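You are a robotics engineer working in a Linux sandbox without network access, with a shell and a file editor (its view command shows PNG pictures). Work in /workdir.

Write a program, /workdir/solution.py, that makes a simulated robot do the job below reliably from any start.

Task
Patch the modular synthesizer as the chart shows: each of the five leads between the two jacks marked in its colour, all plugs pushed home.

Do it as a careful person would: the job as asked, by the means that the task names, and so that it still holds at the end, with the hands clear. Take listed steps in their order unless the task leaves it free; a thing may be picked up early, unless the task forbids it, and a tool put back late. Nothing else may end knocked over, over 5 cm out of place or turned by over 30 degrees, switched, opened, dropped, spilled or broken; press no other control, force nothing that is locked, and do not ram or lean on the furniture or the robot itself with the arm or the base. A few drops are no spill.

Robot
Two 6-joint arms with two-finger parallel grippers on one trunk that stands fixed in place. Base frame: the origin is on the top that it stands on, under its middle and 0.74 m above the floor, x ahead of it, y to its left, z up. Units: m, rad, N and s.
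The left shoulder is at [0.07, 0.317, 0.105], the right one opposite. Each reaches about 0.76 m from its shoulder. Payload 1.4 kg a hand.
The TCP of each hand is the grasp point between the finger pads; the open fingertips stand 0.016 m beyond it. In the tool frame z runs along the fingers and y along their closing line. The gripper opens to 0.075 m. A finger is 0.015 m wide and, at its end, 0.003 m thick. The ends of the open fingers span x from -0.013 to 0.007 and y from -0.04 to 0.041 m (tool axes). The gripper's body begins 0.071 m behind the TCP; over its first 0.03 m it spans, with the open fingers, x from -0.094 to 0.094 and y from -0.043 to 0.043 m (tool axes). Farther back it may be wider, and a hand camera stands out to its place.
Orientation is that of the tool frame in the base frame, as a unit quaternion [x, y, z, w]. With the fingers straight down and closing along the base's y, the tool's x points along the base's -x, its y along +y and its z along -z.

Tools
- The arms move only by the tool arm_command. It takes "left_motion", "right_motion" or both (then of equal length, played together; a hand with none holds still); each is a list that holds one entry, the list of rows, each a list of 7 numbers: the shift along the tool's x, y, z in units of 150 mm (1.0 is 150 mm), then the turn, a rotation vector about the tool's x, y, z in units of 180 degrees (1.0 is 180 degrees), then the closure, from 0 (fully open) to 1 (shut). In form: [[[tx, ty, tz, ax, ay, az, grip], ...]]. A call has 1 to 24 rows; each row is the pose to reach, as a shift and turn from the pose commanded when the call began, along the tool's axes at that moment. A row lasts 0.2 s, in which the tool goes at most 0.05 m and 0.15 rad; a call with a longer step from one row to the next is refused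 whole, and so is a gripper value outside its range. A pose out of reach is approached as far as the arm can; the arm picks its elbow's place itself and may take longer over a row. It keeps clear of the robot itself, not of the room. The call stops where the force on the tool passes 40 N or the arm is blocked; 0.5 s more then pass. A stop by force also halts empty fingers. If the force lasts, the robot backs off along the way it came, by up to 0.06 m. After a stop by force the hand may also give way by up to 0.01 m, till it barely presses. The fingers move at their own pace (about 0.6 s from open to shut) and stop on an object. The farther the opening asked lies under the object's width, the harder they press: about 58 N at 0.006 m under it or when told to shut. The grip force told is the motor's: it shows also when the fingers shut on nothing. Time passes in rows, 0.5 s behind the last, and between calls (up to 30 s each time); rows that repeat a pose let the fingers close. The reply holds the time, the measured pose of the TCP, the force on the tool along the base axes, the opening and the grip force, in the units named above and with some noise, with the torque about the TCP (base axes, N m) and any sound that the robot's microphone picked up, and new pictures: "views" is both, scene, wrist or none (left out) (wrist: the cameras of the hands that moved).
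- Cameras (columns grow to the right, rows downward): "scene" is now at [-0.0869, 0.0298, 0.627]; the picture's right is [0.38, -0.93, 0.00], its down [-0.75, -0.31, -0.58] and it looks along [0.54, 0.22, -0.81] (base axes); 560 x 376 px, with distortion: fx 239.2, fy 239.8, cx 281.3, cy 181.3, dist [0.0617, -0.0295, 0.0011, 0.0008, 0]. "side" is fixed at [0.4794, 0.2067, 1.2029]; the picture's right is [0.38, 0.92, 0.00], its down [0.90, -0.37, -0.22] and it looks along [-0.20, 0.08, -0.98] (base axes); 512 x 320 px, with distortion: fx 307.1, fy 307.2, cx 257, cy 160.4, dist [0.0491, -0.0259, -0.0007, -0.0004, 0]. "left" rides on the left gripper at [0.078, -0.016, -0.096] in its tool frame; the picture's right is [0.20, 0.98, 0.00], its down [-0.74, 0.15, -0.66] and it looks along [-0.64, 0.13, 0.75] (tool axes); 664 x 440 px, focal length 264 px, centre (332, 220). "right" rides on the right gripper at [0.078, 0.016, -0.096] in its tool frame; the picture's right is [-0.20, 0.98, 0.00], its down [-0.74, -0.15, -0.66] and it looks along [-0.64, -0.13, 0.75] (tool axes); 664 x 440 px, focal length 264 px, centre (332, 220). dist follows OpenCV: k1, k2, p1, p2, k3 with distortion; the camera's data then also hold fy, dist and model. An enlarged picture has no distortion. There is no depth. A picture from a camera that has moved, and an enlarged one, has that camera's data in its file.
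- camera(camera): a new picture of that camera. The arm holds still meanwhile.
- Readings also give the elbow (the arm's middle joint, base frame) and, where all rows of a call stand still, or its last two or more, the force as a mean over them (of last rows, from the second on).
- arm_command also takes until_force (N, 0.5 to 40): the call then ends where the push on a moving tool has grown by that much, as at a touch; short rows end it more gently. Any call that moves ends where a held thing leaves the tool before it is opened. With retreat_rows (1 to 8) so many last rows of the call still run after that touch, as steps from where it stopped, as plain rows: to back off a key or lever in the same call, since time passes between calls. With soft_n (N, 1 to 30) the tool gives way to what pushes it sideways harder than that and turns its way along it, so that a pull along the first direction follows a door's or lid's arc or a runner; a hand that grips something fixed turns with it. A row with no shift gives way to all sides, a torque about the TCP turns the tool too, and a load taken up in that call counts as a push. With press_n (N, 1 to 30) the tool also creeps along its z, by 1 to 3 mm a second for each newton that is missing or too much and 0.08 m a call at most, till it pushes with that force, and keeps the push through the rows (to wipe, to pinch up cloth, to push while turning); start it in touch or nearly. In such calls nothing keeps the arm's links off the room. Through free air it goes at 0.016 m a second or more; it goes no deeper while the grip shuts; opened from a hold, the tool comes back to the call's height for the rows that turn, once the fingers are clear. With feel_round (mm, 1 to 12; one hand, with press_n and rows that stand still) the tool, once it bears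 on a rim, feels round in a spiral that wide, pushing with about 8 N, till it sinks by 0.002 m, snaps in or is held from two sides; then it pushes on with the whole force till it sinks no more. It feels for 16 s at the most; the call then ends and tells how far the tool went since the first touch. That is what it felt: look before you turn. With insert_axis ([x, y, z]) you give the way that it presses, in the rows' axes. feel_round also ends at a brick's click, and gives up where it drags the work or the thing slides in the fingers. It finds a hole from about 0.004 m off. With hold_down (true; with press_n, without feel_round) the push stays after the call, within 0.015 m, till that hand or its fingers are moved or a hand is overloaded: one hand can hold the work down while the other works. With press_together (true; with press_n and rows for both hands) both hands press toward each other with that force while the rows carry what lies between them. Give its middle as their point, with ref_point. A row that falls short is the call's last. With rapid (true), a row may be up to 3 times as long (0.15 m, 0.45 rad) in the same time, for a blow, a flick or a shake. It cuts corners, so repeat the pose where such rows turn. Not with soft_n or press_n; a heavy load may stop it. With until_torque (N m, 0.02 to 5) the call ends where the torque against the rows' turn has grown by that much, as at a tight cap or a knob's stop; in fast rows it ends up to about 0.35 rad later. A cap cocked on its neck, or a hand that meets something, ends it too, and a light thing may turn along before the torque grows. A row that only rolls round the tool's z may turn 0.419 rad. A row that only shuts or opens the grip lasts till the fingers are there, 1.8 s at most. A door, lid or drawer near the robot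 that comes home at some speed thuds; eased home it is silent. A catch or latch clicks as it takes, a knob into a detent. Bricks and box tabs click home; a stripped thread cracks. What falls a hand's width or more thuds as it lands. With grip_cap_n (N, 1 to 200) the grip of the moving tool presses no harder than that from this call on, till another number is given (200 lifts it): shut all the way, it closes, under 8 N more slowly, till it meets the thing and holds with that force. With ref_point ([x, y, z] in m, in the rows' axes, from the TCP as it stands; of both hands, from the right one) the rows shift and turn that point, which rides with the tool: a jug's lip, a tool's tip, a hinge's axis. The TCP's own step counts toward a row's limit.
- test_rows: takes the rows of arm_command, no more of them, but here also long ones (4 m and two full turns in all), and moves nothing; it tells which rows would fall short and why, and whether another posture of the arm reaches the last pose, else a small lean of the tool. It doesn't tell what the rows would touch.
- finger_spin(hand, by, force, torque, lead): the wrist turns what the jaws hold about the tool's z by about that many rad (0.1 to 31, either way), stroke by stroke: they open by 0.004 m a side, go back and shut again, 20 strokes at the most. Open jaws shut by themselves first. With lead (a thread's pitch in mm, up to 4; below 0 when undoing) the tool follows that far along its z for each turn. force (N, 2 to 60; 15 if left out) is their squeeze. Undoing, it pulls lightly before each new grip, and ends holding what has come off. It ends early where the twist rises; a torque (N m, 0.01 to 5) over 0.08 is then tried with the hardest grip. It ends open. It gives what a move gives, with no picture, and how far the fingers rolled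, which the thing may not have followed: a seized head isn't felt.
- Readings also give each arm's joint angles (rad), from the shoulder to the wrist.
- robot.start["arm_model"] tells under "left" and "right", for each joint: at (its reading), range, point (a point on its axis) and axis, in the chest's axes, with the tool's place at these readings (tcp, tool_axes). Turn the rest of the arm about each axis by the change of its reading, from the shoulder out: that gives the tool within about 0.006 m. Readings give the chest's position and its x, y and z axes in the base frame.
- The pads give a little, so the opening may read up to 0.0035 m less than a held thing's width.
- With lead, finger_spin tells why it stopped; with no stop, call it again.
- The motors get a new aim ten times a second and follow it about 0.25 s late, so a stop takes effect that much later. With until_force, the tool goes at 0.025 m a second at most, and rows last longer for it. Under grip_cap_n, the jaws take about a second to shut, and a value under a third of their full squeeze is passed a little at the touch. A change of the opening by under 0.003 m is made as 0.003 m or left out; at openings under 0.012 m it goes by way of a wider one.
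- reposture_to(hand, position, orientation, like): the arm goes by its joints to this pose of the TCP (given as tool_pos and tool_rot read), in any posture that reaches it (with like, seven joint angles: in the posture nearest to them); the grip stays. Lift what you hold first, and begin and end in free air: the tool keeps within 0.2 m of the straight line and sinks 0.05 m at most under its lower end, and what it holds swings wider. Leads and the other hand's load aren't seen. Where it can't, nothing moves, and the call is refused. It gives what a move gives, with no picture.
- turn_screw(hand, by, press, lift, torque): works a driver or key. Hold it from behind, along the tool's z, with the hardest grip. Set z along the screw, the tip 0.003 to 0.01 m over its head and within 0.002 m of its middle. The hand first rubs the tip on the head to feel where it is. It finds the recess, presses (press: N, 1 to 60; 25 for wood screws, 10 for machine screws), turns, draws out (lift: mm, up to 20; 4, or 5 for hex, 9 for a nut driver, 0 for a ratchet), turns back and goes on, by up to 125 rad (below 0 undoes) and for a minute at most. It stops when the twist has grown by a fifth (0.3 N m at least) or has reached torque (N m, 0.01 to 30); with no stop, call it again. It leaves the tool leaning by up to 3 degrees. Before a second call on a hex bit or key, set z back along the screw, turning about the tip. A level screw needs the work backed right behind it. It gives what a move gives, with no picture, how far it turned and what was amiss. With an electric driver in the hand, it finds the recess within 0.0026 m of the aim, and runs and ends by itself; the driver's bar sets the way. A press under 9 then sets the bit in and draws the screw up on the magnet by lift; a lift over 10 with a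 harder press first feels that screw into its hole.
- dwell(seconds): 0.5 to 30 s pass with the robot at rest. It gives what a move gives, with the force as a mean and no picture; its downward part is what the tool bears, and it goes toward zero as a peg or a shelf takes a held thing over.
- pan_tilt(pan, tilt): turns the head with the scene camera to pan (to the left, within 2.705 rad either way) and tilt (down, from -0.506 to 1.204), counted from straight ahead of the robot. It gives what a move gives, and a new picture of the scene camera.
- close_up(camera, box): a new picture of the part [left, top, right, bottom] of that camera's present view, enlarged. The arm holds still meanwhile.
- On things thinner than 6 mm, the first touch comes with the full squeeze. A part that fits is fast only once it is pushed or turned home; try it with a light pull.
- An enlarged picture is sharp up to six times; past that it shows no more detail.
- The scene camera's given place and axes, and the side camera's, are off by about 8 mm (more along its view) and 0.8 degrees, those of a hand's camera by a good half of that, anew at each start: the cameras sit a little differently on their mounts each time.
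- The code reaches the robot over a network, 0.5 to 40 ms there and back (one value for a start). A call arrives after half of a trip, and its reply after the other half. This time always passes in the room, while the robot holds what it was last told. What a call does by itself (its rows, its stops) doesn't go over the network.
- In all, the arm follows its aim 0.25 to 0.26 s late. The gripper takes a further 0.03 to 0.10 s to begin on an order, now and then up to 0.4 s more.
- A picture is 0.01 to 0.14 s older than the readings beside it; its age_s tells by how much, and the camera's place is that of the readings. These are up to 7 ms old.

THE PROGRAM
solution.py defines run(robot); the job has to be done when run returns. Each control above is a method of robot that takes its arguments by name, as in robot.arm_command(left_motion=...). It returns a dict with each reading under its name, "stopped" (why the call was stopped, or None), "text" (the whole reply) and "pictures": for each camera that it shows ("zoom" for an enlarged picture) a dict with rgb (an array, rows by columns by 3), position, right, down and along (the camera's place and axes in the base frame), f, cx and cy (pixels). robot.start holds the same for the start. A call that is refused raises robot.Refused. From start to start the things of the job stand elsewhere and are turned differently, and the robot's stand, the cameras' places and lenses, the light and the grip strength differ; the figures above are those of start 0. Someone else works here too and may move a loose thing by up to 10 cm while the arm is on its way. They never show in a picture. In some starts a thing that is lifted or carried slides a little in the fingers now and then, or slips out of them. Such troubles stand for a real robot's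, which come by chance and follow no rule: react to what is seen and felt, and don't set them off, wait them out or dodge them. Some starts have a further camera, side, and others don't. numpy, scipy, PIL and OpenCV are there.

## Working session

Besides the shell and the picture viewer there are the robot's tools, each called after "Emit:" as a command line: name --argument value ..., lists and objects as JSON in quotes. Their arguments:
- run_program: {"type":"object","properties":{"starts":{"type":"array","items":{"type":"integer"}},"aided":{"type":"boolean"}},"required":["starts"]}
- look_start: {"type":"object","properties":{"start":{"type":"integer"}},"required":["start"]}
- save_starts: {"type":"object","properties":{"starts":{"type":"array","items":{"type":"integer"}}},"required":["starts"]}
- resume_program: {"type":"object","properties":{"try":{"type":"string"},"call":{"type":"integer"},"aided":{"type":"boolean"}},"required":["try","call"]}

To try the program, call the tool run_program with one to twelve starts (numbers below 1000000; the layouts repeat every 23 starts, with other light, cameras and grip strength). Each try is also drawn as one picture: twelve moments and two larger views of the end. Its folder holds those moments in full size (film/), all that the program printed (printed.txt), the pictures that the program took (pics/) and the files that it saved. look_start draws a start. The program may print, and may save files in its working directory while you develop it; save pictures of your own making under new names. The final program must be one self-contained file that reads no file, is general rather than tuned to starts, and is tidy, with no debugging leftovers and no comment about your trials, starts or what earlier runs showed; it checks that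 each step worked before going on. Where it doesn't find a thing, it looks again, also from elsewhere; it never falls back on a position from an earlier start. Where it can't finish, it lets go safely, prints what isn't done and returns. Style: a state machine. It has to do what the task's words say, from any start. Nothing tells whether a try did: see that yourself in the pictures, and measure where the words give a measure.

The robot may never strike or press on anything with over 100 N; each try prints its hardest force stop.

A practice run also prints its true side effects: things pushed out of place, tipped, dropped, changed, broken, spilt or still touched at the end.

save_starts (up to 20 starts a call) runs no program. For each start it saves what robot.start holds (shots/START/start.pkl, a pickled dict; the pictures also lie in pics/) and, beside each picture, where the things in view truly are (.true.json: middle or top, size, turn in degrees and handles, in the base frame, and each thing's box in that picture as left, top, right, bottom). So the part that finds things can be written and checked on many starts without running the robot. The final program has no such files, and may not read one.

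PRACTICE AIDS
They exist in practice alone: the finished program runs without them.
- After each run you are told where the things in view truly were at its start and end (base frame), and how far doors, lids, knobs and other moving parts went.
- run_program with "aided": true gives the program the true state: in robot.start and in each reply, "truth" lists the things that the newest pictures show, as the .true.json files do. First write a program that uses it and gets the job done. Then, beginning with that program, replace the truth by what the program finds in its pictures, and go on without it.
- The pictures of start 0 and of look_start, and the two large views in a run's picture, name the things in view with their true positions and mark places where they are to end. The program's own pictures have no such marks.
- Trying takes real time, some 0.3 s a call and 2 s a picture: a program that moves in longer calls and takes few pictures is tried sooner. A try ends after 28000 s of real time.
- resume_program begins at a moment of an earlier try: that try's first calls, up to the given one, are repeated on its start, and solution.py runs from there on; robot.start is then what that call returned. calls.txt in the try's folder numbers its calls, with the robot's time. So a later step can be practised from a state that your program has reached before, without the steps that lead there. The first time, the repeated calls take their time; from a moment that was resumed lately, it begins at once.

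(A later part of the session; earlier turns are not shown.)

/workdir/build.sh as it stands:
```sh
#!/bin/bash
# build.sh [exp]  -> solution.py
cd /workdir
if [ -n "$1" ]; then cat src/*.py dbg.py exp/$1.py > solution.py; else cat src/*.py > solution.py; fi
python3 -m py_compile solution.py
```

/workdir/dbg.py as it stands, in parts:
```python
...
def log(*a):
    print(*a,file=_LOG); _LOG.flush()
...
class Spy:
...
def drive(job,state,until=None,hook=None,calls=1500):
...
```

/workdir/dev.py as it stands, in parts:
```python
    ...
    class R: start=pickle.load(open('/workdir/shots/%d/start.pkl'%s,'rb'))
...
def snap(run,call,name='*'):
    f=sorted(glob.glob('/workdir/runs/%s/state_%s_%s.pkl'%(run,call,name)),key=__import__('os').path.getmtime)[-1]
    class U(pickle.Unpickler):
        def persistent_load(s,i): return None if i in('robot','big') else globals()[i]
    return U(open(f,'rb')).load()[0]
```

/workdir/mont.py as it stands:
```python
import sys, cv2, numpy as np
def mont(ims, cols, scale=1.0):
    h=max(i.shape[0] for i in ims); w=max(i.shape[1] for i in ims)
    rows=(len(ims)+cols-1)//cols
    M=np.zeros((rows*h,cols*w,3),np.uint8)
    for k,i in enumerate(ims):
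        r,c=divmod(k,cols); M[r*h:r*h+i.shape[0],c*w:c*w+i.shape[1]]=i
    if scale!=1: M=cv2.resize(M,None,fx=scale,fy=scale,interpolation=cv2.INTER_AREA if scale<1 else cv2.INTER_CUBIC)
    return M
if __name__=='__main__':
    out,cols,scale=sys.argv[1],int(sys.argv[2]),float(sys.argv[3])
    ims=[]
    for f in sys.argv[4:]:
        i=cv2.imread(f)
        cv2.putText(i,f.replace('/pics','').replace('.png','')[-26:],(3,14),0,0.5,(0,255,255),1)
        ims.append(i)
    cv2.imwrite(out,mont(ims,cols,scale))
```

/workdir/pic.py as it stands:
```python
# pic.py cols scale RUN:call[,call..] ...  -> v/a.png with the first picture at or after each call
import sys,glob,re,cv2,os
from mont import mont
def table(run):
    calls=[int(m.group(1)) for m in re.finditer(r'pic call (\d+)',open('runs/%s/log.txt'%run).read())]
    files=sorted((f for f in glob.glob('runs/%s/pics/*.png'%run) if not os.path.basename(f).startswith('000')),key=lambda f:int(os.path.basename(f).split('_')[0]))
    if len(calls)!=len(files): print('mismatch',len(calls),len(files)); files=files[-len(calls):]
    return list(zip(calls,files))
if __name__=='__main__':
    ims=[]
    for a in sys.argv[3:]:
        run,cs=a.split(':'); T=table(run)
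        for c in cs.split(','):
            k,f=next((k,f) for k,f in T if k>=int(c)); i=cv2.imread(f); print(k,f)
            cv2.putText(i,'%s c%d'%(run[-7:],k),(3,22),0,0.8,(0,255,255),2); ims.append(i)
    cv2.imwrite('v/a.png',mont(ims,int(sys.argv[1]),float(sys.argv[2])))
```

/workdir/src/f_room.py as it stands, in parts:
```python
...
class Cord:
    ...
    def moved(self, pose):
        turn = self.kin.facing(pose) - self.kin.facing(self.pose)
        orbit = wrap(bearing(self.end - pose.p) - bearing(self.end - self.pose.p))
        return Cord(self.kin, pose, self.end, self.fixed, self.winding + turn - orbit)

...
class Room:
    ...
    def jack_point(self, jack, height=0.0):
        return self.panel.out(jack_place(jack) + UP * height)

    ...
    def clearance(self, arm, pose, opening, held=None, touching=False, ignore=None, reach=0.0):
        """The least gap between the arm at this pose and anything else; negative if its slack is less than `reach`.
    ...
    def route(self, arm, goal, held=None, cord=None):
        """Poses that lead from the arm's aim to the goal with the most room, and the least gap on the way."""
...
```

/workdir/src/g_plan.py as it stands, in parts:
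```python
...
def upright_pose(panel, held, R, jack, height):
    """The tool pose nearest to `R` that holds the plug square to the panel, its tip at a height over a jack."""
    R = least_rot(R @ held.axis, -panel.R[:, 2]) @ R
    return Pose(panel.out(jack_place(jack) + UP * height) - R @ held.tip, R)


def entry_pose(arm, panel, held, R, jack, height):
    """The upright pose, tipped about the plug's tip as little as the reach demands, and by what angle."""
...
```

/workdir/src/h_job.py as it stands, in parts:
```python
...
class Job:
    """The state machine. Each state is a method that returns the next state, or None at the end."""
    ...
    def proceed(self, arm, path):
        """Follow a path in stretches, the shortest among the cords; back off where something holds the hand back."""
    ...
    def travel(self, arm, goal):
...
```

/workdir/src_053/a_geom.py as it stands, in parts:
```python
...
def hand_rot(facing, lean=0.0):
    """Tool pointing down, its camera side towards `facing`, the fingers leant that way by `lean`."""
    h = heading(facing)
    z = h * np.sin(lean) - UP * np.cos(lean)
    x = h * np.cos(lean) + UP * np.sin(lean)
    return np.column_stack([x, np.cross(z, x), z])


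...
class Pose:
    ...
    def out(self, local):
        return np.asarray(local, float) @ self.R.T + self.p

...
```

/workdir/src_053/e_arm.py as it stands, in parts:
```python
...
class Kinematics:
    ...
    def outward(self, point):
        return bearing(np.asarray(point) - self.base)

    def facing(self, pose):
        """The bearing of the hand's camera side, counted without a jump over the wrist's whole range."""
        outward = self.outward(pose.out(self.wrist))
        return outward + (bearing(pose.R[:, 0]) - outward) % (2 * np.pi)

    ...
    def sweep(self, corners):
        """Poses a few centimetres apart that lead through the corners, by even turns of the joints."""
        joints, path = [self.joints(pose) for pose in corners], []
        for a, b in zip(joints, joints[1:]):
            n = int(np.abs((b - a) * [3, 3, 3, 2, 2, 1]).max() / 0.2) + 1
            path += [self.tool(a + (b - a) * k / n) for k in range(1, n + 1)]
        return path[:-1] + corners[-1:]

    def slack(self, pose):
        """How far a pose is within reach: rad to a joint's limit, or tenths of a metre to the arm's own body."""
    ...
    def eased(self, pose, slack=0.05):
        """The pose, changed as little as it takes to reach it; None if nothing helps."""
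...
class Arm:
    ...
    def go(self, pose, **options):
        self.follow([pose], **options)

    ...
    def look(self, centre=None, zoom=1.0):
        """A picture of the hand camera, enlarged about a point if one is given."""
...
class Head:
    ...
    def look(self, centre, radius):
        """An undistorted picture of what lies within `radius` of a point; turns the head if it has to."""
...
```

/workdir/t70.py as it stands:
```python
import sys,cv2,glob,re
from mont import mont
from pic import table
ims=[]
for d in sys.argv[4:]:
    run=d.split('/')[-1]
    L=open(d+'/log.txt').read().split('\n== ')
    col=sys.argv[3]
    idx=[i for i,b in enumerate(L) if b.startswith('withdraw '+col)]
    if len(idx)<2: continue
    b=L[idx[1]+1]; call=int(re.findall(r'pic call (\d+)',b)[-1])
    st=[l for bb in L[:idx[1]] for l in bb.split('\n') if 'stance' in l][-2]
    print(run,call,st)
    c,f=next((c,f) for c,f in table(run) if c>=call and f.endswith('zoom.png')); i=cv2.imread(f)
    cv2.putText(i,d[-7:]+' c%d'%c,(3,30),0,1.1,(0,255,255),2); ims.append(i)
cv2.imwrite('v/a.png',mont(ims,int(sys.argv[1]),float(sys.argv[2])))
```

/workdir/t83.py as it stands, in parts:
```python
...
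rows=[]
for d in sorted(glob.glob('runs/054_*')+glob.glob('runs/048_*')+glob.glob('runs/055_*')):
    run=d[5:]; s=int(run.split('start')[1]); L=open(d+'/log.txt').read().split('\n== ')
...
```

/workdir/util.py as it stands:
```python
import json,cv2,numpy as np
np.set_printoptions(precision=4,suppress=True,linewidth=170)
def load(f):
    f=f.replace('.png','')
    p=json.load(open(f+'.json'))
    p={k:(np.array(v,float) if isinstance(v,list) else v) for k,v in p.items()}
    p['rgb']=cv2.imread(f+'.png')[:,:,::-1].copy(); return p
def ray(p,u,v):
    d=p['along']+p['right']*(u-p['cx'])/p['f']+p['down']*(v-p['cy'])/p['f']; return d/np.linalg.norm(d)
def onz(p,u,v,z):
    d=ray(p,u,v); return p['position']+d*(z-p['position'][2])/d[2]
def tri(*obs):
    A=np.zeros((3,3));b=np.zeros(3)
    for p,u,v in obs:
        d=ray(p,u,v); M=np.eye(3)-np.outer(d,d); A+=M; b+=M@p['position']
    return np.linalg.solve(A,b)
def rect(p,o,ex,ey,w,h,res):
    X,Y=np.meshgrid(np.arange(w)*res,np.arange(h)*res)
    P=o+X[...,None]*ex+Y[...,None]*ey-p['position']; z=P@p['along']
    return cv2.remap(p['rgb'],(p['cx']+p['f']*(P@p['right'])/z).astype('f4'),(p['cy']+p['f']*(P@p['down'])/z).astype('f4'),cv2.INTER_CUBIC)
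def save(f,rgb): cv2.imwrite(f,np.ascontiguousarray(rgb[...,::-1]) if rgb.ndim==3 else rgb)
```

Emit:
run_program --starts '[94,95,109,115,116,130,137,124]'

```text
start 94: the program ran to its end; ended at 231 s after 217 calls; force stops 0; side effects: none; picture: runs/058_start94/film.png
truly, at the start (base frame, m): red patch lead middle [0.288, 0.696, 0.003]; red patch plug middle [0.3, 0.571, 0.007], turned 178.0 degrees; red patch plug middle [0.26, 0.574, 0.007], turned 178.0 degrees; yellow patch lead middle [0.201, -0.286, 0.003]; yellow patch plug middle [0.252, -0.172, 0.007], turned -31.0 degrees; yellow patch plug middle [0.286, -0.194, 0.007], turned -32.0 degrees; green patch lead middle [0.481, 0.741, 0.003]; green patch plug middle [0.455, 0.617, 0.007], turned 152.0 degrees; green patch plug middle [0.421, 0.637, 0.007], turned 151.0 degrees; blue patch lead middle [0.34, -0.217, 0.003]; blue patch plug middle [0.324, -0.094, 0.007], turned 0.0 degrees; blue patch plug middle [0.364, -0.095, 0.007], turned 0.0 degrees; purple patch lead middle [0.469, -0.289, 0.003]; purple patch plug middle [0.416, -0.175, 0.007], turned 18.0 degrees; purple patch plug middle [0.455, -0.165, 0.007], turned 17.0 degrees; modular synthesizer middle [0.239, 0.204, 0.04], turned -91.0 degrees
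truly, at the end (base frame, m): red patch lead middle [0.288, 0.696, 0.003]; red patch plug middle [0.3, 0.571, 0.007], turned 178.0 degrees; red patch plug middle [0.26, 0.574, 0.007], turned 178.0 degrees; yellow patch lead middle [0.154, 0.22, 0.154]; yellow patch plug middle [0.213, 0.205, 0.074], turned -114.0 degrees; yellow patch plug middle [0.17, 0.267, 0.074], turned 111.0 degrees; green patch lead middle [0.481, 0.741, 0.003]; green patch plug middle [0.455, 0.617, 0.007], turned 152.0 degrees; green patch plug middle [0.421, 0.637, 0.007], turned 151.0 degrees; blue patch lead middle [0.341, -0.217, 0.003]; blue patch plug middle [0.324, -0.094, 0.007], turned 1.0 degrees; blue patch plug middle [0.364, -0.095, 0.007], turned -2.0 degrees; purple patch lead middle [0.469, -0.289, 0.003]; purple patch plug middle [0.416, -0.175, 0.007], turned 18.0 degrees; purple patch plug middle [0.455, -0.165, 0.007], turned 17.0 degrees; patch chart middle [0.426, 0.25, 0.144], turned -90.0 degrees
seated 2 home 2 hitches 0

start 95: the program ran to its end; ended at 255 s after 242 calls; force stops 0; side effects: none; picture: runs/058_start95/film.png
truly, at the start (base frame, m): red patch lead middle [0.313, 0.777, 0.003]; red patch plug middle [0.297, 0.653, 0.007], turned 165.0 degrees; red patch plug middle [0.259, 0.664, 0.007], turned 166.0 degrees; yellow patch lead middle [0.342, -0.123, 0.009]; yellow patch plug middle [0.36, -0.037, 0.007], turned 22.0 degrees; yellow patch plug middle [0.397, -0.023, 0.007], turned 22.0 degrees; green patch lead middle [0.476, 0.693, 0.003]; green patch plug middle [0.459, 0.57, 0.007], turned 164.0 degrees; green patch plug middle [0.42, 0.581, 0.007], turned 165.0 degrees; blue patch lead middle [0.317,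 -0.282, 0.003]; blue patch plug middle [0.285, -0.162, 0.007], turned 96.0 degrees; blue patch plug middle [0.325, -0.157, 0.007], turned 8.0 degrees; purple patch lead middle [0.401, -0.285, 0.003]; purple patch plug middle [0.363, -0.166, 0.007], turned 4.0 degrees; purple patch plug middle [0.403, -0.16, 0.007], turned 11.0 degrees; modular synthesizer middle [0.249, 0.208, 0.04], turned -88.0 degrees
truly, at the end (base frame, m): red patch lead middle [0.313, 0.777, 0.003]; red patch plug middle [0.297, 0.653, 0.007], turned 165.0 degrees; yellow patch lead middle [0.151, 0.218, 0.11]; yellow patch plug middle [0.177, 0.268, 0.074], turned -58.0 degrees; yellow patch plug middle [0.223, 0.207, 0.074], turned -55.0 degrees; green patch lead middle [0.476, 0.693, 0.003]; green patch plug middle [0.459, 0.57, 0.007], turned 164.0 degrees; green patch plug middle [0.42, 0.581, 0.007], turned 165.0 degrees; blue patch lead middle [0.318, -0.282, 0.003]; blue patch plug middle [0.283, -0.162, 0.007], turned 8.0 degrees; blue patch plug middle [0.325, -0.157, 0.007], turned 6.0 degrees; purple patch lead middle [0.401, -0.285, 0.003]; purple patch plug middle [0.363, -0.166, 0.007], turned 4.0 degrees; purple patch plug middle [0.403, -0.16, 0.007], turned 11.0 degrees; patch chart middle [0.437, 0.25, 0.144], turned -89.0 degrees; modular synthesizer middle [0.249, 0.208, 0.04], turned -88.0 degrees
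seated 2 home 2 hitches 0

start 109: the program ran to its end; ended at 226 s after 219 calls; force stops 0; side effects: none; picture: runs/058_start109/film.png
truly, at the start (base frame, m): red patch lead middle [0.308, 0.838, 0.004]; red patch plug middle [0.286, 0.714, 0.007], turned -13.0 degrees; red patch plug middle [0.248, 0.729, 0.007], turned -19.0 degrees; yellow patch lead middle [0.283, -0.188, 0.003]; yellow patch plug middle [0.238, -0.071, 0.007], turned 14.0 degrees; yellow patch plug middle [0.277, -0.063, 0.007], turned 13.0 degrees; green patch lead middle [0.375, 0.83, 0.01]; green patch plug middle [0.428, 0.722, 0.007], turned -150.0 degrees; green patch plug middle [0.386, 0.706, 0.007], turned -178.0 degrees; blue patch lead middle [0.413, -0.103, 0.003]; blue patch plug middle [0.377, 0.005, 0.007], turned 27.0 degrees; blue patch plug middle [0.413, 0.023, 0.007], turned 27.0 degrees; purple patch lead middle [0.486, -0.211, 0.003]; purple patch plug middle [0.429, -0.1, 0.007], turned 107.0 degrees; purple patch plug middle [0.467, -0.087, 0.007], turned 20.0 degrees; modular synthesizer middle [0.233, 0.325, 0.04], turned -95.0 degrees
truly, at the end (base frame, m): red patch lead middle [0.308, 0.838, 0.004]; red patch plug middle [0.286, 0.714, 0.007], turned -13.0 degrees; red patch plug middle [0.248, 0.729, 0.007], turned -19.0 degrees; yellow patch lead middle [0.165, 0.333, 0.182]; yellow patch plug middle [0.207, 0.327, 0.074], turned -55.0 degrees; yellow patch plug middle [0.17, 0.393, 0.074], turned -88.0 degrees; green patch lead middle [0.375, 0.83, 0.01]; green patch plug middle [0.428, 0.722, 0.007], turned -150.0 degrees; green patch plug middle [0.386, 0.706, 0.007], turned -178.0 degrees; blue patch lead middle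 [0.413, -0.103, 0.003]; blue patch plug middle [0.378, 0.005, 0.007], turned 26.0 degrees; blue patch plug middle [0.413, 0.023, 0.007], turned 27.0 degrees; purple patch lead middle [0.486, -0.211, 0.003]; purple patch plug middle [0.429, -0.1, 0.007], turned 107.0 degrees; purple patch plug middle [0.467, -0.087, 0.007], turned 20.0 degrees; patch chart middle [0.436, 0.305, 0.144], turned -89.0 degrees
seated 2 home 2 hitches 0

start 115: the program ran to its end; ended at 223 s after 215 calls; force stops 0; side effects: ms yellow lead is still touched; picture: runs/058_start115/film.png
truly, at the start (base frame, m): red patch lead middle [0.25, 0.752, 0.003]; red patch plug middle [0.289, 0.633, 0.007], turned -169.0 degrees; red patch plug middle [0.249, 0.627, 0.007], turned -169.0 degrees; yellow patch lead middle [0.272, -0.258, 0.003]; yellow patch plug middle [0.257, -0.134, 0.007], turned 0.0 degrees; yellow patch plug middle [0.297, -0.136, 0.007], turned -1.0 degrees; green patch lead middle [0.371, 0.716, 0.003]; green patch plug middle [0.412, 0.597, 0.007], turned -168.0 degrees; green patch plug middle [0.373, 0.591, 0.007], turned -168.0 degrees; blue patch lead middle [0.383, -0.141, 0.003]; blue patch plug middle [0.339, -0.024, 0.007], turned 14.0 degrees; blue patch plug middle [0.378, -0.016, 0.007], turned 15.0 degrees; purple patch lead middle [0.5, -0.245, 0.003]; purple patch plug middle [0.421, -0.148, 0.007], turned -152.0 degrees; purple patch plug middle [0.455, -0.129, 0.007], turned 29.0 degrees; modular synthesizer middle [0.23, 0.317, 0.04], turned -92.0 degrees
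truly, at the end (base frame, m): red patch lead middle [0.25, 0.752, 0.003]; red patch plug middle [0.289, 0.633, 0.007], turned -169.0 degrees; red patch plug middle [0.249, 0.627, 0.007], turned -169.0 degrees; yellow patch lead middle [0.14, 0.321, 0.166]; yellow patch plug middle [0.204, 0.318, 0.074], turned -52.0 degrees; yellow patch plug middle [0.162, 0.381, 0.074], turned -86.0 degrees; green patch lead middle [0.371, 0.716, 0.003]; green patch plug middle [0.412, 0.597, 0.007], turned -168.0 degrees; green patch plug middle [0.373, 0.591, 0.007], turned -168.0 degrees; blue patch lead middle [0.383, -0.141, 0.003]; blue patch plug middle [0.339, -0.024, 0.007], turned 12.0 degrees; blue patch plug middle [0.378, -0.016, 0.007], turned 12.0 degrees; purple patch lead middle [0.5, -0.245, 0.003]; purple patch plug middle [0.421, -0.148, 0.007], turned -152.0 degrees; purple patch plug middle [0.455, -0.129, 0.007], turned 29.0 degrees; patch chart middle [0.428, 0.297, 0.144], turned -88.0 degrees
seated 2 home 2 hitches 0

start 116: the program ran to its end; ended at 219 s after 217 calls; force stops 0; side effects: none; picture: runs/058_start116/film.png
truly, at the start (base frame, m): red patch lead middle [0.346, 0.647, 0.003]; red patch plug middle [0.417, 0.544, 0.007], turned -153.0 degrees; red patch plug middle [0.381, 0.527, 0.007], turned -153.0 degrees; yellow patch lead middle [0.288, -0.19, 0.003]; yellow patch plug middle [0.27, -0.066, 0.007], turned 1.0 degrees; yellow patch plug middle [0.31, -0.067, 0.007], turned 1.0 degrees; green patch lead middle [0.438, 0.762, 0.003]; green patch plug middle [0.441, 0.637, 0.007], turned 174.0 degrees; green patch plug middle [0.401, 0.643, 0.007], turned 174.0 degrees; blue patch lead middle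 [0.391, -0.151, 0.003]; blue patch plug middle [0.419, -0.029, 0.007], turned -20.0 degrees; blue patch plug middle [0.456, -0.044, 0.007], turned -20.0 degrees; purple patch lead middle [0.504, -0.278, 0.002]; purple patch plug middle [0.425, -0.182, 0.007], turned -170.0 degrees; purple patch plug middle [0.459, -0.162, 0.007], turned 29.0 degrees; modular synthesizer middle [0.24, 0.276, 0.04], turned -95.0 degrees
truly, at the end (base frame, m): red patch lead middle [0.346, 0.647, 0.003]; red patch plug middle [0.417, 0.544, 0.007], turned -153.0 degrees; red patch plug middle [0.381, 0.527, 0.007], turned -153.0 degrees; yellow patch lead middle [0.149, 0.288, 0.162]; yellow patch plug middle [0.214, 0.279, 0.074], turned -85.0 degrees; yellow patch plug middle [0.176, 0.344, 0.074], turned -102.0 degrees; green patch lead middle [0.438, 0.762, 0.003]; green patch plug middle [0.441, 0.637, 0.007], turned 174.0 degrees; green patch plug middle [0.401, 0.643, 0.007], turned 174.0 degrees; blue patch lead middle [0.391, -0.151, 0.003]; blue patch plug middle [0.419, -0.029, 0.007], turned -20.0 degrees; blue patch plug middle [0.456, -0.044, 0.007], turned -20.0 degrees; purple patch lead middle [0.504, -0.278, 0.002]; purple patch plug middle [0.425, -0.182, 0.007], turned -170.0 degrees; purple patch plug middle [0.459, -0.162, 0.007], turned 29.0 degrees; patch chart middle [0.434, 0.25, 0.144], turned -90.0 degrees
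seated 2 home 2 hitches 0

start 130: the program ran to its end; ended at 223 s after 220 calls; force stops 0; side effects: none; picture: runs/058_start130/film.png
truly, at the start (base frame, m): red patch lead middle [0.327, 0.78, 0.003]; red patch plug middle [0.263, 0.672, 0.007], turned 142.0 degrees; red patch plug middle [0.232, 0.697, 0.007], turned 143.0 degrees; yellow patch lead middle [0.363, -0.154, 0.003]; yellow patch plug middle [0.356, -0.043, 0.007], turned 14.0 degrees; yellow patch plug middle [0.395, -0.033, 0.007], turned 16.0 degrees; green patch lead middle [0.377, 0.638, 0.003]; green patch plug middle [0.46, 0.544, 0.007], turned -146.0 degrees; green patch plug middle [0.426, 0.523, 0.007], turned -146.0 degrees; blue patch lead middle [0.227, -0.183, 0.003]; blue patch plug middle [0.255, -0.062, 0.007], turned -20.0 degrees; blue patch plug middle [0.292, -0.077, 0.007], turned -20.0 degrees; purple patch lead middle [0.37, -0.249, 0.003]; purple patch plug middle [0.417, -0.133, 0.007], turned -29.0 degrees; purple patch plug middle [0.451, -0.153, 0.007], turned -29.0 degrees; modular synthesizer middle [0.251, 0.273, 0.04], turned -89.0 degrees
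truly, at the end (base frame, m): red patch lead middle [0.327, 0.78, 0.003]; red patch plug middle [0.263, 0.672, 0.007], turned 142.0 degrees; red patch plug middle [0.232, 0.697, 0.007], turned 143.0 degrees; yellow patch lead middle [0.166, 0.339, 0.109]; yellow patch plug middle [0.18, 0.334, 0.074], turned 101.0 degrees; yellow patch plug middle [0.225, 0.273, 0.074], turned -65.0 degrees; green patch lead middle [0.377, 0.638, 0.003]; green patch plug middle [0.46, 0.544, 0.007], turned -146.0 degrees; green patch plug middle [0.426, 0.523, 0.007], turned -146.0 degrees; blue patch lead middle [0.222, -0.178, 0.003]; blue patch plug middle [0.255, -0.062, 0.007], turned -22.0 degrees; blue patch plug middle [0.27, -0.062, 0.007], turned 161.0 degrees; purple patch lead middle [0.37, -0.249, 0.003]; purple patch plug middle [0.417, -0.133, 0.007], turned -31.0 degrees; purple patch plug middle [0.451, -0.153, 0.007], turned -29.0 degrees; patch chart middle [0.434, 0.25, 0.144], turned -90.0 degrees
seated 2 home 2 hitches 0

start 137: the program ran to its end; ended at 222 s after 211 calls; force stops 0; side effects: ms yellow lead is still touched; picture: runs/058_start137/film.png
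truly, at the start (base frame, m): red patch lead middle [0.234, 0.796, 0.003]; red patch plug middle [0.294, 0.685, 0.007], turned -159.0 degrees; red patch plug middle [0.256, 0.672, 0.007], turned -159.0 degrees; yellow patch lead middle [0.301, -0.231, 0.003]; yellow patch plug middle [0.248, -0.117, 0.007], turned 17.0 degrees; yellow patch plug middle [0.287, -0.107, 0.007], turned 17.0 degrees; green patch lead middle [0.372, 0.692, 0.003]; green patch plug middle [0.36, 0.568, 0.007], turned 167.0 degrees; green patch plug middle [0.321, 0.578, 0.007], turned 167.0 degrees; blue patch lead middle [0.374, -0.292, 0.003]; blue patch plug middle [0.333, -0.174, 0.007], turned 12.0 degrees; blue patch plug middle [0.373, -0.168, 0.007], turned 12.0 degrees; purple patch lead middle [0.412, -0.148, 0.003]; purple patch plug middle [0.38, -0.028, 0.007], turned 8.0 degrees; purple patch plug middle [0.419, -0.024, 0.007], turned 7.0 degrees; modular synthesizer middle [0.247, 0.206, 0.04], turned -91.0 degrees
truly, at the end (base frame, m): red patch lead middle [0.234, 0.796, 0.003]; red patch plug middle [0.294, 0.685, 0.007], turned -159.0 degrees; red patch plug middle [0.256, 0.672, 0.007], turned -159.0 degrees; yellow patch lead middle [0.145, 0.238, 0.124]; yellow patch plug middle [0.221, 0.207, 0.074], turned -82.0 degrees; yellow patch plug middle [0.178, 0.27, 0.074], turned -159.0 degrees; green patch lead middle [0.372, 0.692, 0.003]; green patch plug middle [0.36, 0.568, 0.007], turned 167.0 degrees; green patch plug middle [0.321, 0.578, 0.007], turned 167.0 degrees; blue patch lead middle [0.374, -0.292, 0.003]; blue patch plug middle [0.333, -0.174, 0.007], turned 12.0 degrees; blue patch plug middle [0.373, -0.168, 0.007], turned 12.0 degrees;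 purple patch lead middle [0.412, -0.148, 0.003]; purple patch plug middle [0.38, -0.028, 0.007], turned 6.0 degrees; purple patch plug middle [0.419, -0.024, 0.007], turned 7.0 degrees; patch chart middle [0.434, 0.25, 0.144], turned -90.0 degrees
seated 2 home 2 hitches 0

start 124: the program ran to its end; ended at 260 s after 240 calls; force stops 0; side effects: ms yellow lead is still touched; picture: runs/058_start124/film.png
truly, at the start (base frame, m): red patch lead middle [0.242, 0.728, 0.003]; red patch plug middle [0.285, 0.611, 0.007], turned -167.0 degrees; red patch plug middle [0.246, 0.603, 0.007], turned -167.0 degrees; yellow patch lead middle [0.3, -0.201, 0.003]; yellow patch plug middle [0.267, -0.08, 0.007], turned 8.0 degrees; yellow patch plug middle [0.307, -0.076, 0.007], turned 8.0 degrees; green patch lead middle [0.416, 0.731, 0.003]; green patch plug middle [0.379, 0.611, 0.007], turned 155.0 degrees; green patch plug middle [0.343, 0.629, 0.007], turned 156.0 degrees; blue patch lead middle [0.364, -0.245, 0.003]; blue patch plug middle [0.346, -0.122, 0.007], turned 1.0 degrees; blue patch plug middle [0.386, -0.122, 0.007], turned 1.0 degrees; purple patch lead middle [0.425, -0.289, 0.003]; purple patch plug middle [0.432, -0.164, 0.007], turned -10.0 degrees; purple patch plug middle [0.471, -0.173, 0.007], turned -11.0 degrees; modular synthesizer middle [0.236, 0.28, 0.04], turned -86.0 degrees
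truly, at the end (base frame, m): red patch lead middle [0.242, 0.728, 0.003]; red patch plug middle [0.285, 0.611, 0.007], turned -167.0 degrees; red patch plug middle [0.246, 0.603, 0.007], turned -167.0 degrees; yellow patch lead middle [0.137, 0.282, 0.153]; yellow patch plug middle [0.21, 0.279, 0.074], turned -79.0 degrees; yellow patch plug middle [0.162, 0.338, 0.074], turned -102.0 degrees; green patch lead middle [0.416, 0.731, 0.003]; green patch plug middle [0.379, 0.611, 0.007], turned 155.0 degrees; green patch plug middle [0.343, 0.629, 0.007], turned 156.0 degrees; blue patch lead middle [0.364, -0.245, 0.003]; blue patch plug middle [0.346, -0.122, 0.007], turned 1.0 degrees; blue patch plug middle [0.386, -0.122, 0.007], turned 1.0 degrees; purple patch lead middle [0.425, -0.289, 0.003]; purple patch plug middle [0.432, -0.164, 0.007], turned -10.0 degrees; purple patch plug middle [0.471, -0.173, 0.007], turned -11.0 degrees; patch chart middle [0.432, 0.283, 0.144], turned -90.0 degrees
seated 2 home 2 hitches 0
```

```bash
cd /workdir; sed -i "s#for d in sorted(glob.glob('runs/054_\*')+glob.glob('runs/048_\*')+glob.glob('runs/055_\*')):#for d in sys.argv[1:]:#" t83.py; python3 t83.py runs/058_*; python3 t70.py 4 0.75 yellow runs/058_* >/dev/null
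```

```text
058_start94 F r0.115 out-16 w0 127 stance 215 (bearing 198, at end 198) w255 rmin 0.094 far 0.098 at 216 z0.16 (foot at 154 0.147) n68
058_start137 F r0.122 out-15 w0 132 stance 215 (bearing 199, at end 199) w260 rmin 0.054 far 0.122 at 174 z0.09 (foot at 155 0.153) n68
058_start95 F r0.123 out-17 w0 117 stance 229 (bearing 211, at end 211) w14 rmin 0.094 far 0.116 at 203 z0.08 (foot at 154 0.155) n68
058_start130 F r0.122 out15 w0 129 stance 208 (bearing 223, at end 223) w285 rmin 0.081 far 0.111 at 139 z0.08 (foot at 180 0.140) n68
058_start116 F r0.122 out19 w0 138 stance 208 (bearing 227, at end 227) w295 rmin 0.046 far 0.118 at 202 z0.19 (foot at 183 0.134) n68
058_start124 F r0.112 out20 w0 132 stance 207 (bearing 228, at end 228) w285 rmin 0.047 far 0.126 at 207 z0.17 (foot at 183 0.130) n68
058_start115 F r0.132 out38 w0 144 stance 201 (bearing 239, at end 239) w302 rmin 0.020 far 0.120 at 209 z0.19 (foot at 201 0.134) n68
058_start109 F r0.143 out39 w0 136 stance 200 (bearing 240, at end 240) w302 rmin 0.067 far 0.086 at 224 z0.23 (foot at 204 0.142) n68
```

View /workdir/v/a.png

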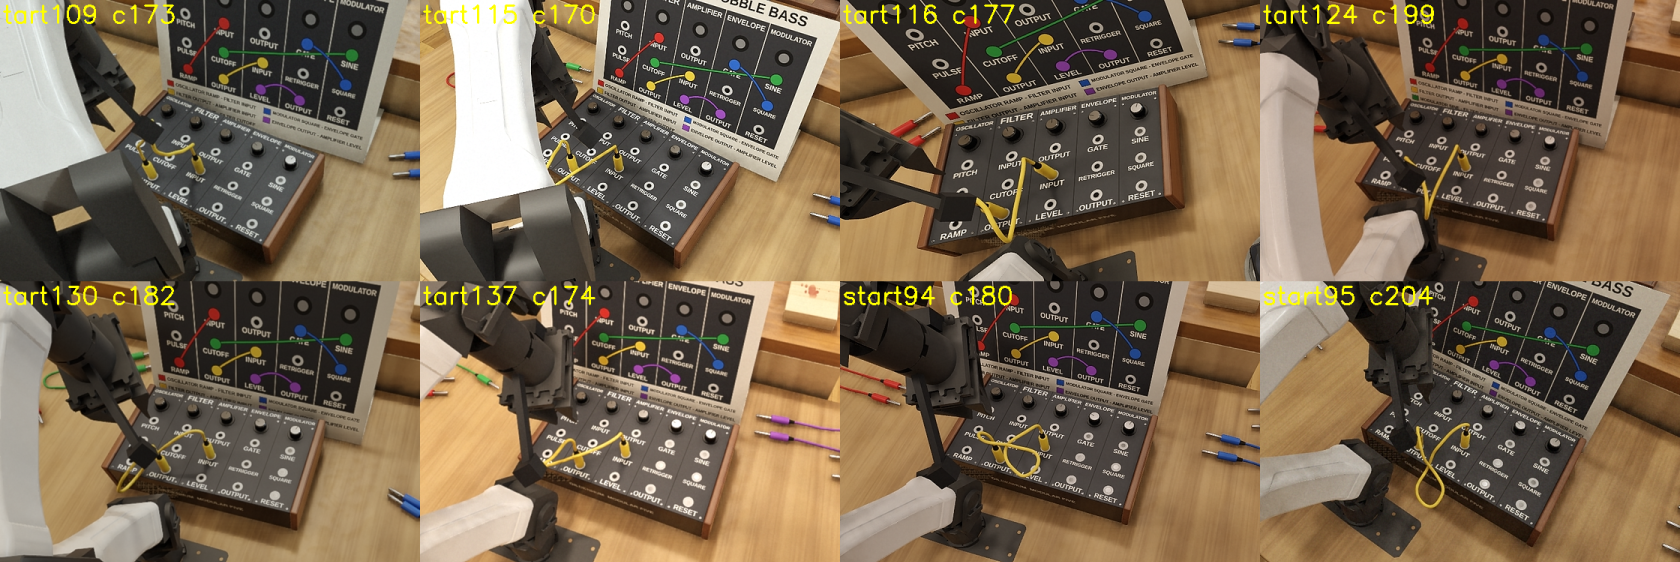

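```bash
cd /workdir; cat > exp/car3.py <<'E'
def low_way(self):
    arm, room, kin = self.left, self.room, self.left.kin
    cs=[]
    for jack,h in (((4.2,1.6),0.035),((3,2.1),0.03),((2,2.15),0.03),((0.8,2),0.03)):
        for f in np.arange(75,211,9):
            p=kin.eased(upright_pose(room.panel,self.held,hand_rot(kin.outward(room.jack_point(jack))+np.radians(f)),jack,h),0.03)
            want=room.jack_point(jack,h)
            if p and np.linalg.norm(p.out(self.held.tip)-want)<0.016 and room.clearance(arm,p,0.014,self.held)>0.006: break
        cs.append(p)
    return cs
def carry(self):
    arm, room, kin = self.left, self.room, self.left.kin
    self.panel, height = room.panel, 0.06 if room.seated else 0.035
    if self.cord.fixed and not self.tries["meet the jack"]:
        cs=low_way(self)
        self.travel(arm,cs[0]); arm.look(); self.head.look(room.panel.out([0.0,0,0.06]),0.24)
        for c in cs[1:]:
            self.proceed(arm,kin.sweep([arm.aim,c])); log('      way','w%d'%np.degrees(self.cord.winding)); arm.look()
        self.proceed(arm,kin.sweep([arm.aim,kin.eased(upright_pose(room.panel, self.held, self.stance, self.jack, 0.03), 0.03)]))
        log('      way','w%d'%np.degrees(self.cord.winding))
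    else:
        self.travel(arm, arm.kin.eased(upright_pose(room.panel, self.held, self.stance, self.jack, height), 0.03))
    arm.go(entry_pose(arm, room.panel, self.held, self.stance, self.jack, 0.02)[0], step=0.015)
    return self.take_aim
Job.carry=carry
def run(robot):
    job=Job(Spy(robot)); drive(job,job.survey,hook=peek,until=lambda j,n: len(j.home)>=2 and n=='lift_clear' or sum(j.hitches.values())>=4,calls=300)
E
cat > t87.py <<'E'
from dev import *
exec(open('exp/car3.py').read().split('def carry')[0])
for d in sorted(glob.glob('runs/058_*')+glob.glob('runs/054_start12[267]')):
    run=d[5:]; L=open(d+'/log.txt').read().split('\n== ')
    for b in [b for b in L if b.startswith('carry yellow')]:
        job=snap(run,b.split()[3],'carry')
        if job.cord.fixed: break
    arm,room=job.left,job.room; kin=arm.kin
    cs=low_way(job)+[kin.eased(upright_pose(room.panel,job.held,job.stance,job.jack,0.03),0.03)]
    path=kin.sweep(cs); cord=job.cord
    for p in path: cord=cord.moved(p)
    print(run,len(path),'gap %.3f'%min(room.clearance(arm,p,0.014,job.held) for p in path),'slack %.3f'%min(kin.slack(p) for p in path),'w %d'%np.degrees(cord.winding),'f',[int(np.degrees(kin.facing(c)-kin.outward(c.p))) for c in cs],'tilt',[int(np.degrees(np.arccos(-c.R[2,2]))) for c in cs],'top %.2f'%max(p.p[2] for p in room.route(arm,cs[0],job.held,job.cord)[0]))
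E
python3 t87.py; ./build.sh car3
```

```text
054_start122 27 gap 0.025 slack 0.035 w 234 f [74, 73, 73, 117, 209] tilt [1, 1, 9, 13, 7] top 0.16
054_start126 33 gap 0.023 slack 0.036 w 274 f [76, 77, 104, 104, 206] tilt [2, 8, 13, 13, 7] top 0.16
054_start127 28 gap 0.024 slack 0.035 w 262 f [75, 75, 76, 85, 207] tilt [0, 0, 11, 14, 5] top 0.16
058_start109 34 gap 0.024 slack 0.032 w 302 f [76, 139, 139, 76, 200] tilt [12, 14, 14, 12, 5] top 0.18
058_start115 33 gap 0.024 slack 0.037 w 302 f [76, 103, 111, 76, 200] tilt [5, 15, 15, 8, 1] top 0.16
058_start116 33 gap 0.024 slack 0.032 w 294 f [76, 85, 112, 85, 206] tilt [3, 12, 13, 12, 5] top 0.17
058_start124 32 gap 0.023 slack 0.036 w 284 f [75, 76, 102, 84, 207] tilt [1, 8, 13, 14, 4] top 0.16
058_start130 31 gap 0.023 slack 0.032 w 284 f [76, 77, 86, 77, 206] tilt [1, 5, 14, 14, 1] top 0.16
058_start137 28 gap 0.024 slack 0.037 w 259 f [74, 74, 73, 81, 215] tilt [6, 7, 10, 17, 6] top 0.17
058_start94 27 gap 0.024 slack 0.031 w 255 f [76, 76, 77, 104, 213] tilt [0, 2, 8, 11, 6] top 0.17
058_start95 20 gap 0.025 slack 0.044 w 266 f [75, 75, 75, 76, 125] tilt [8, 8, 8, 10, 6] top 0.16
```

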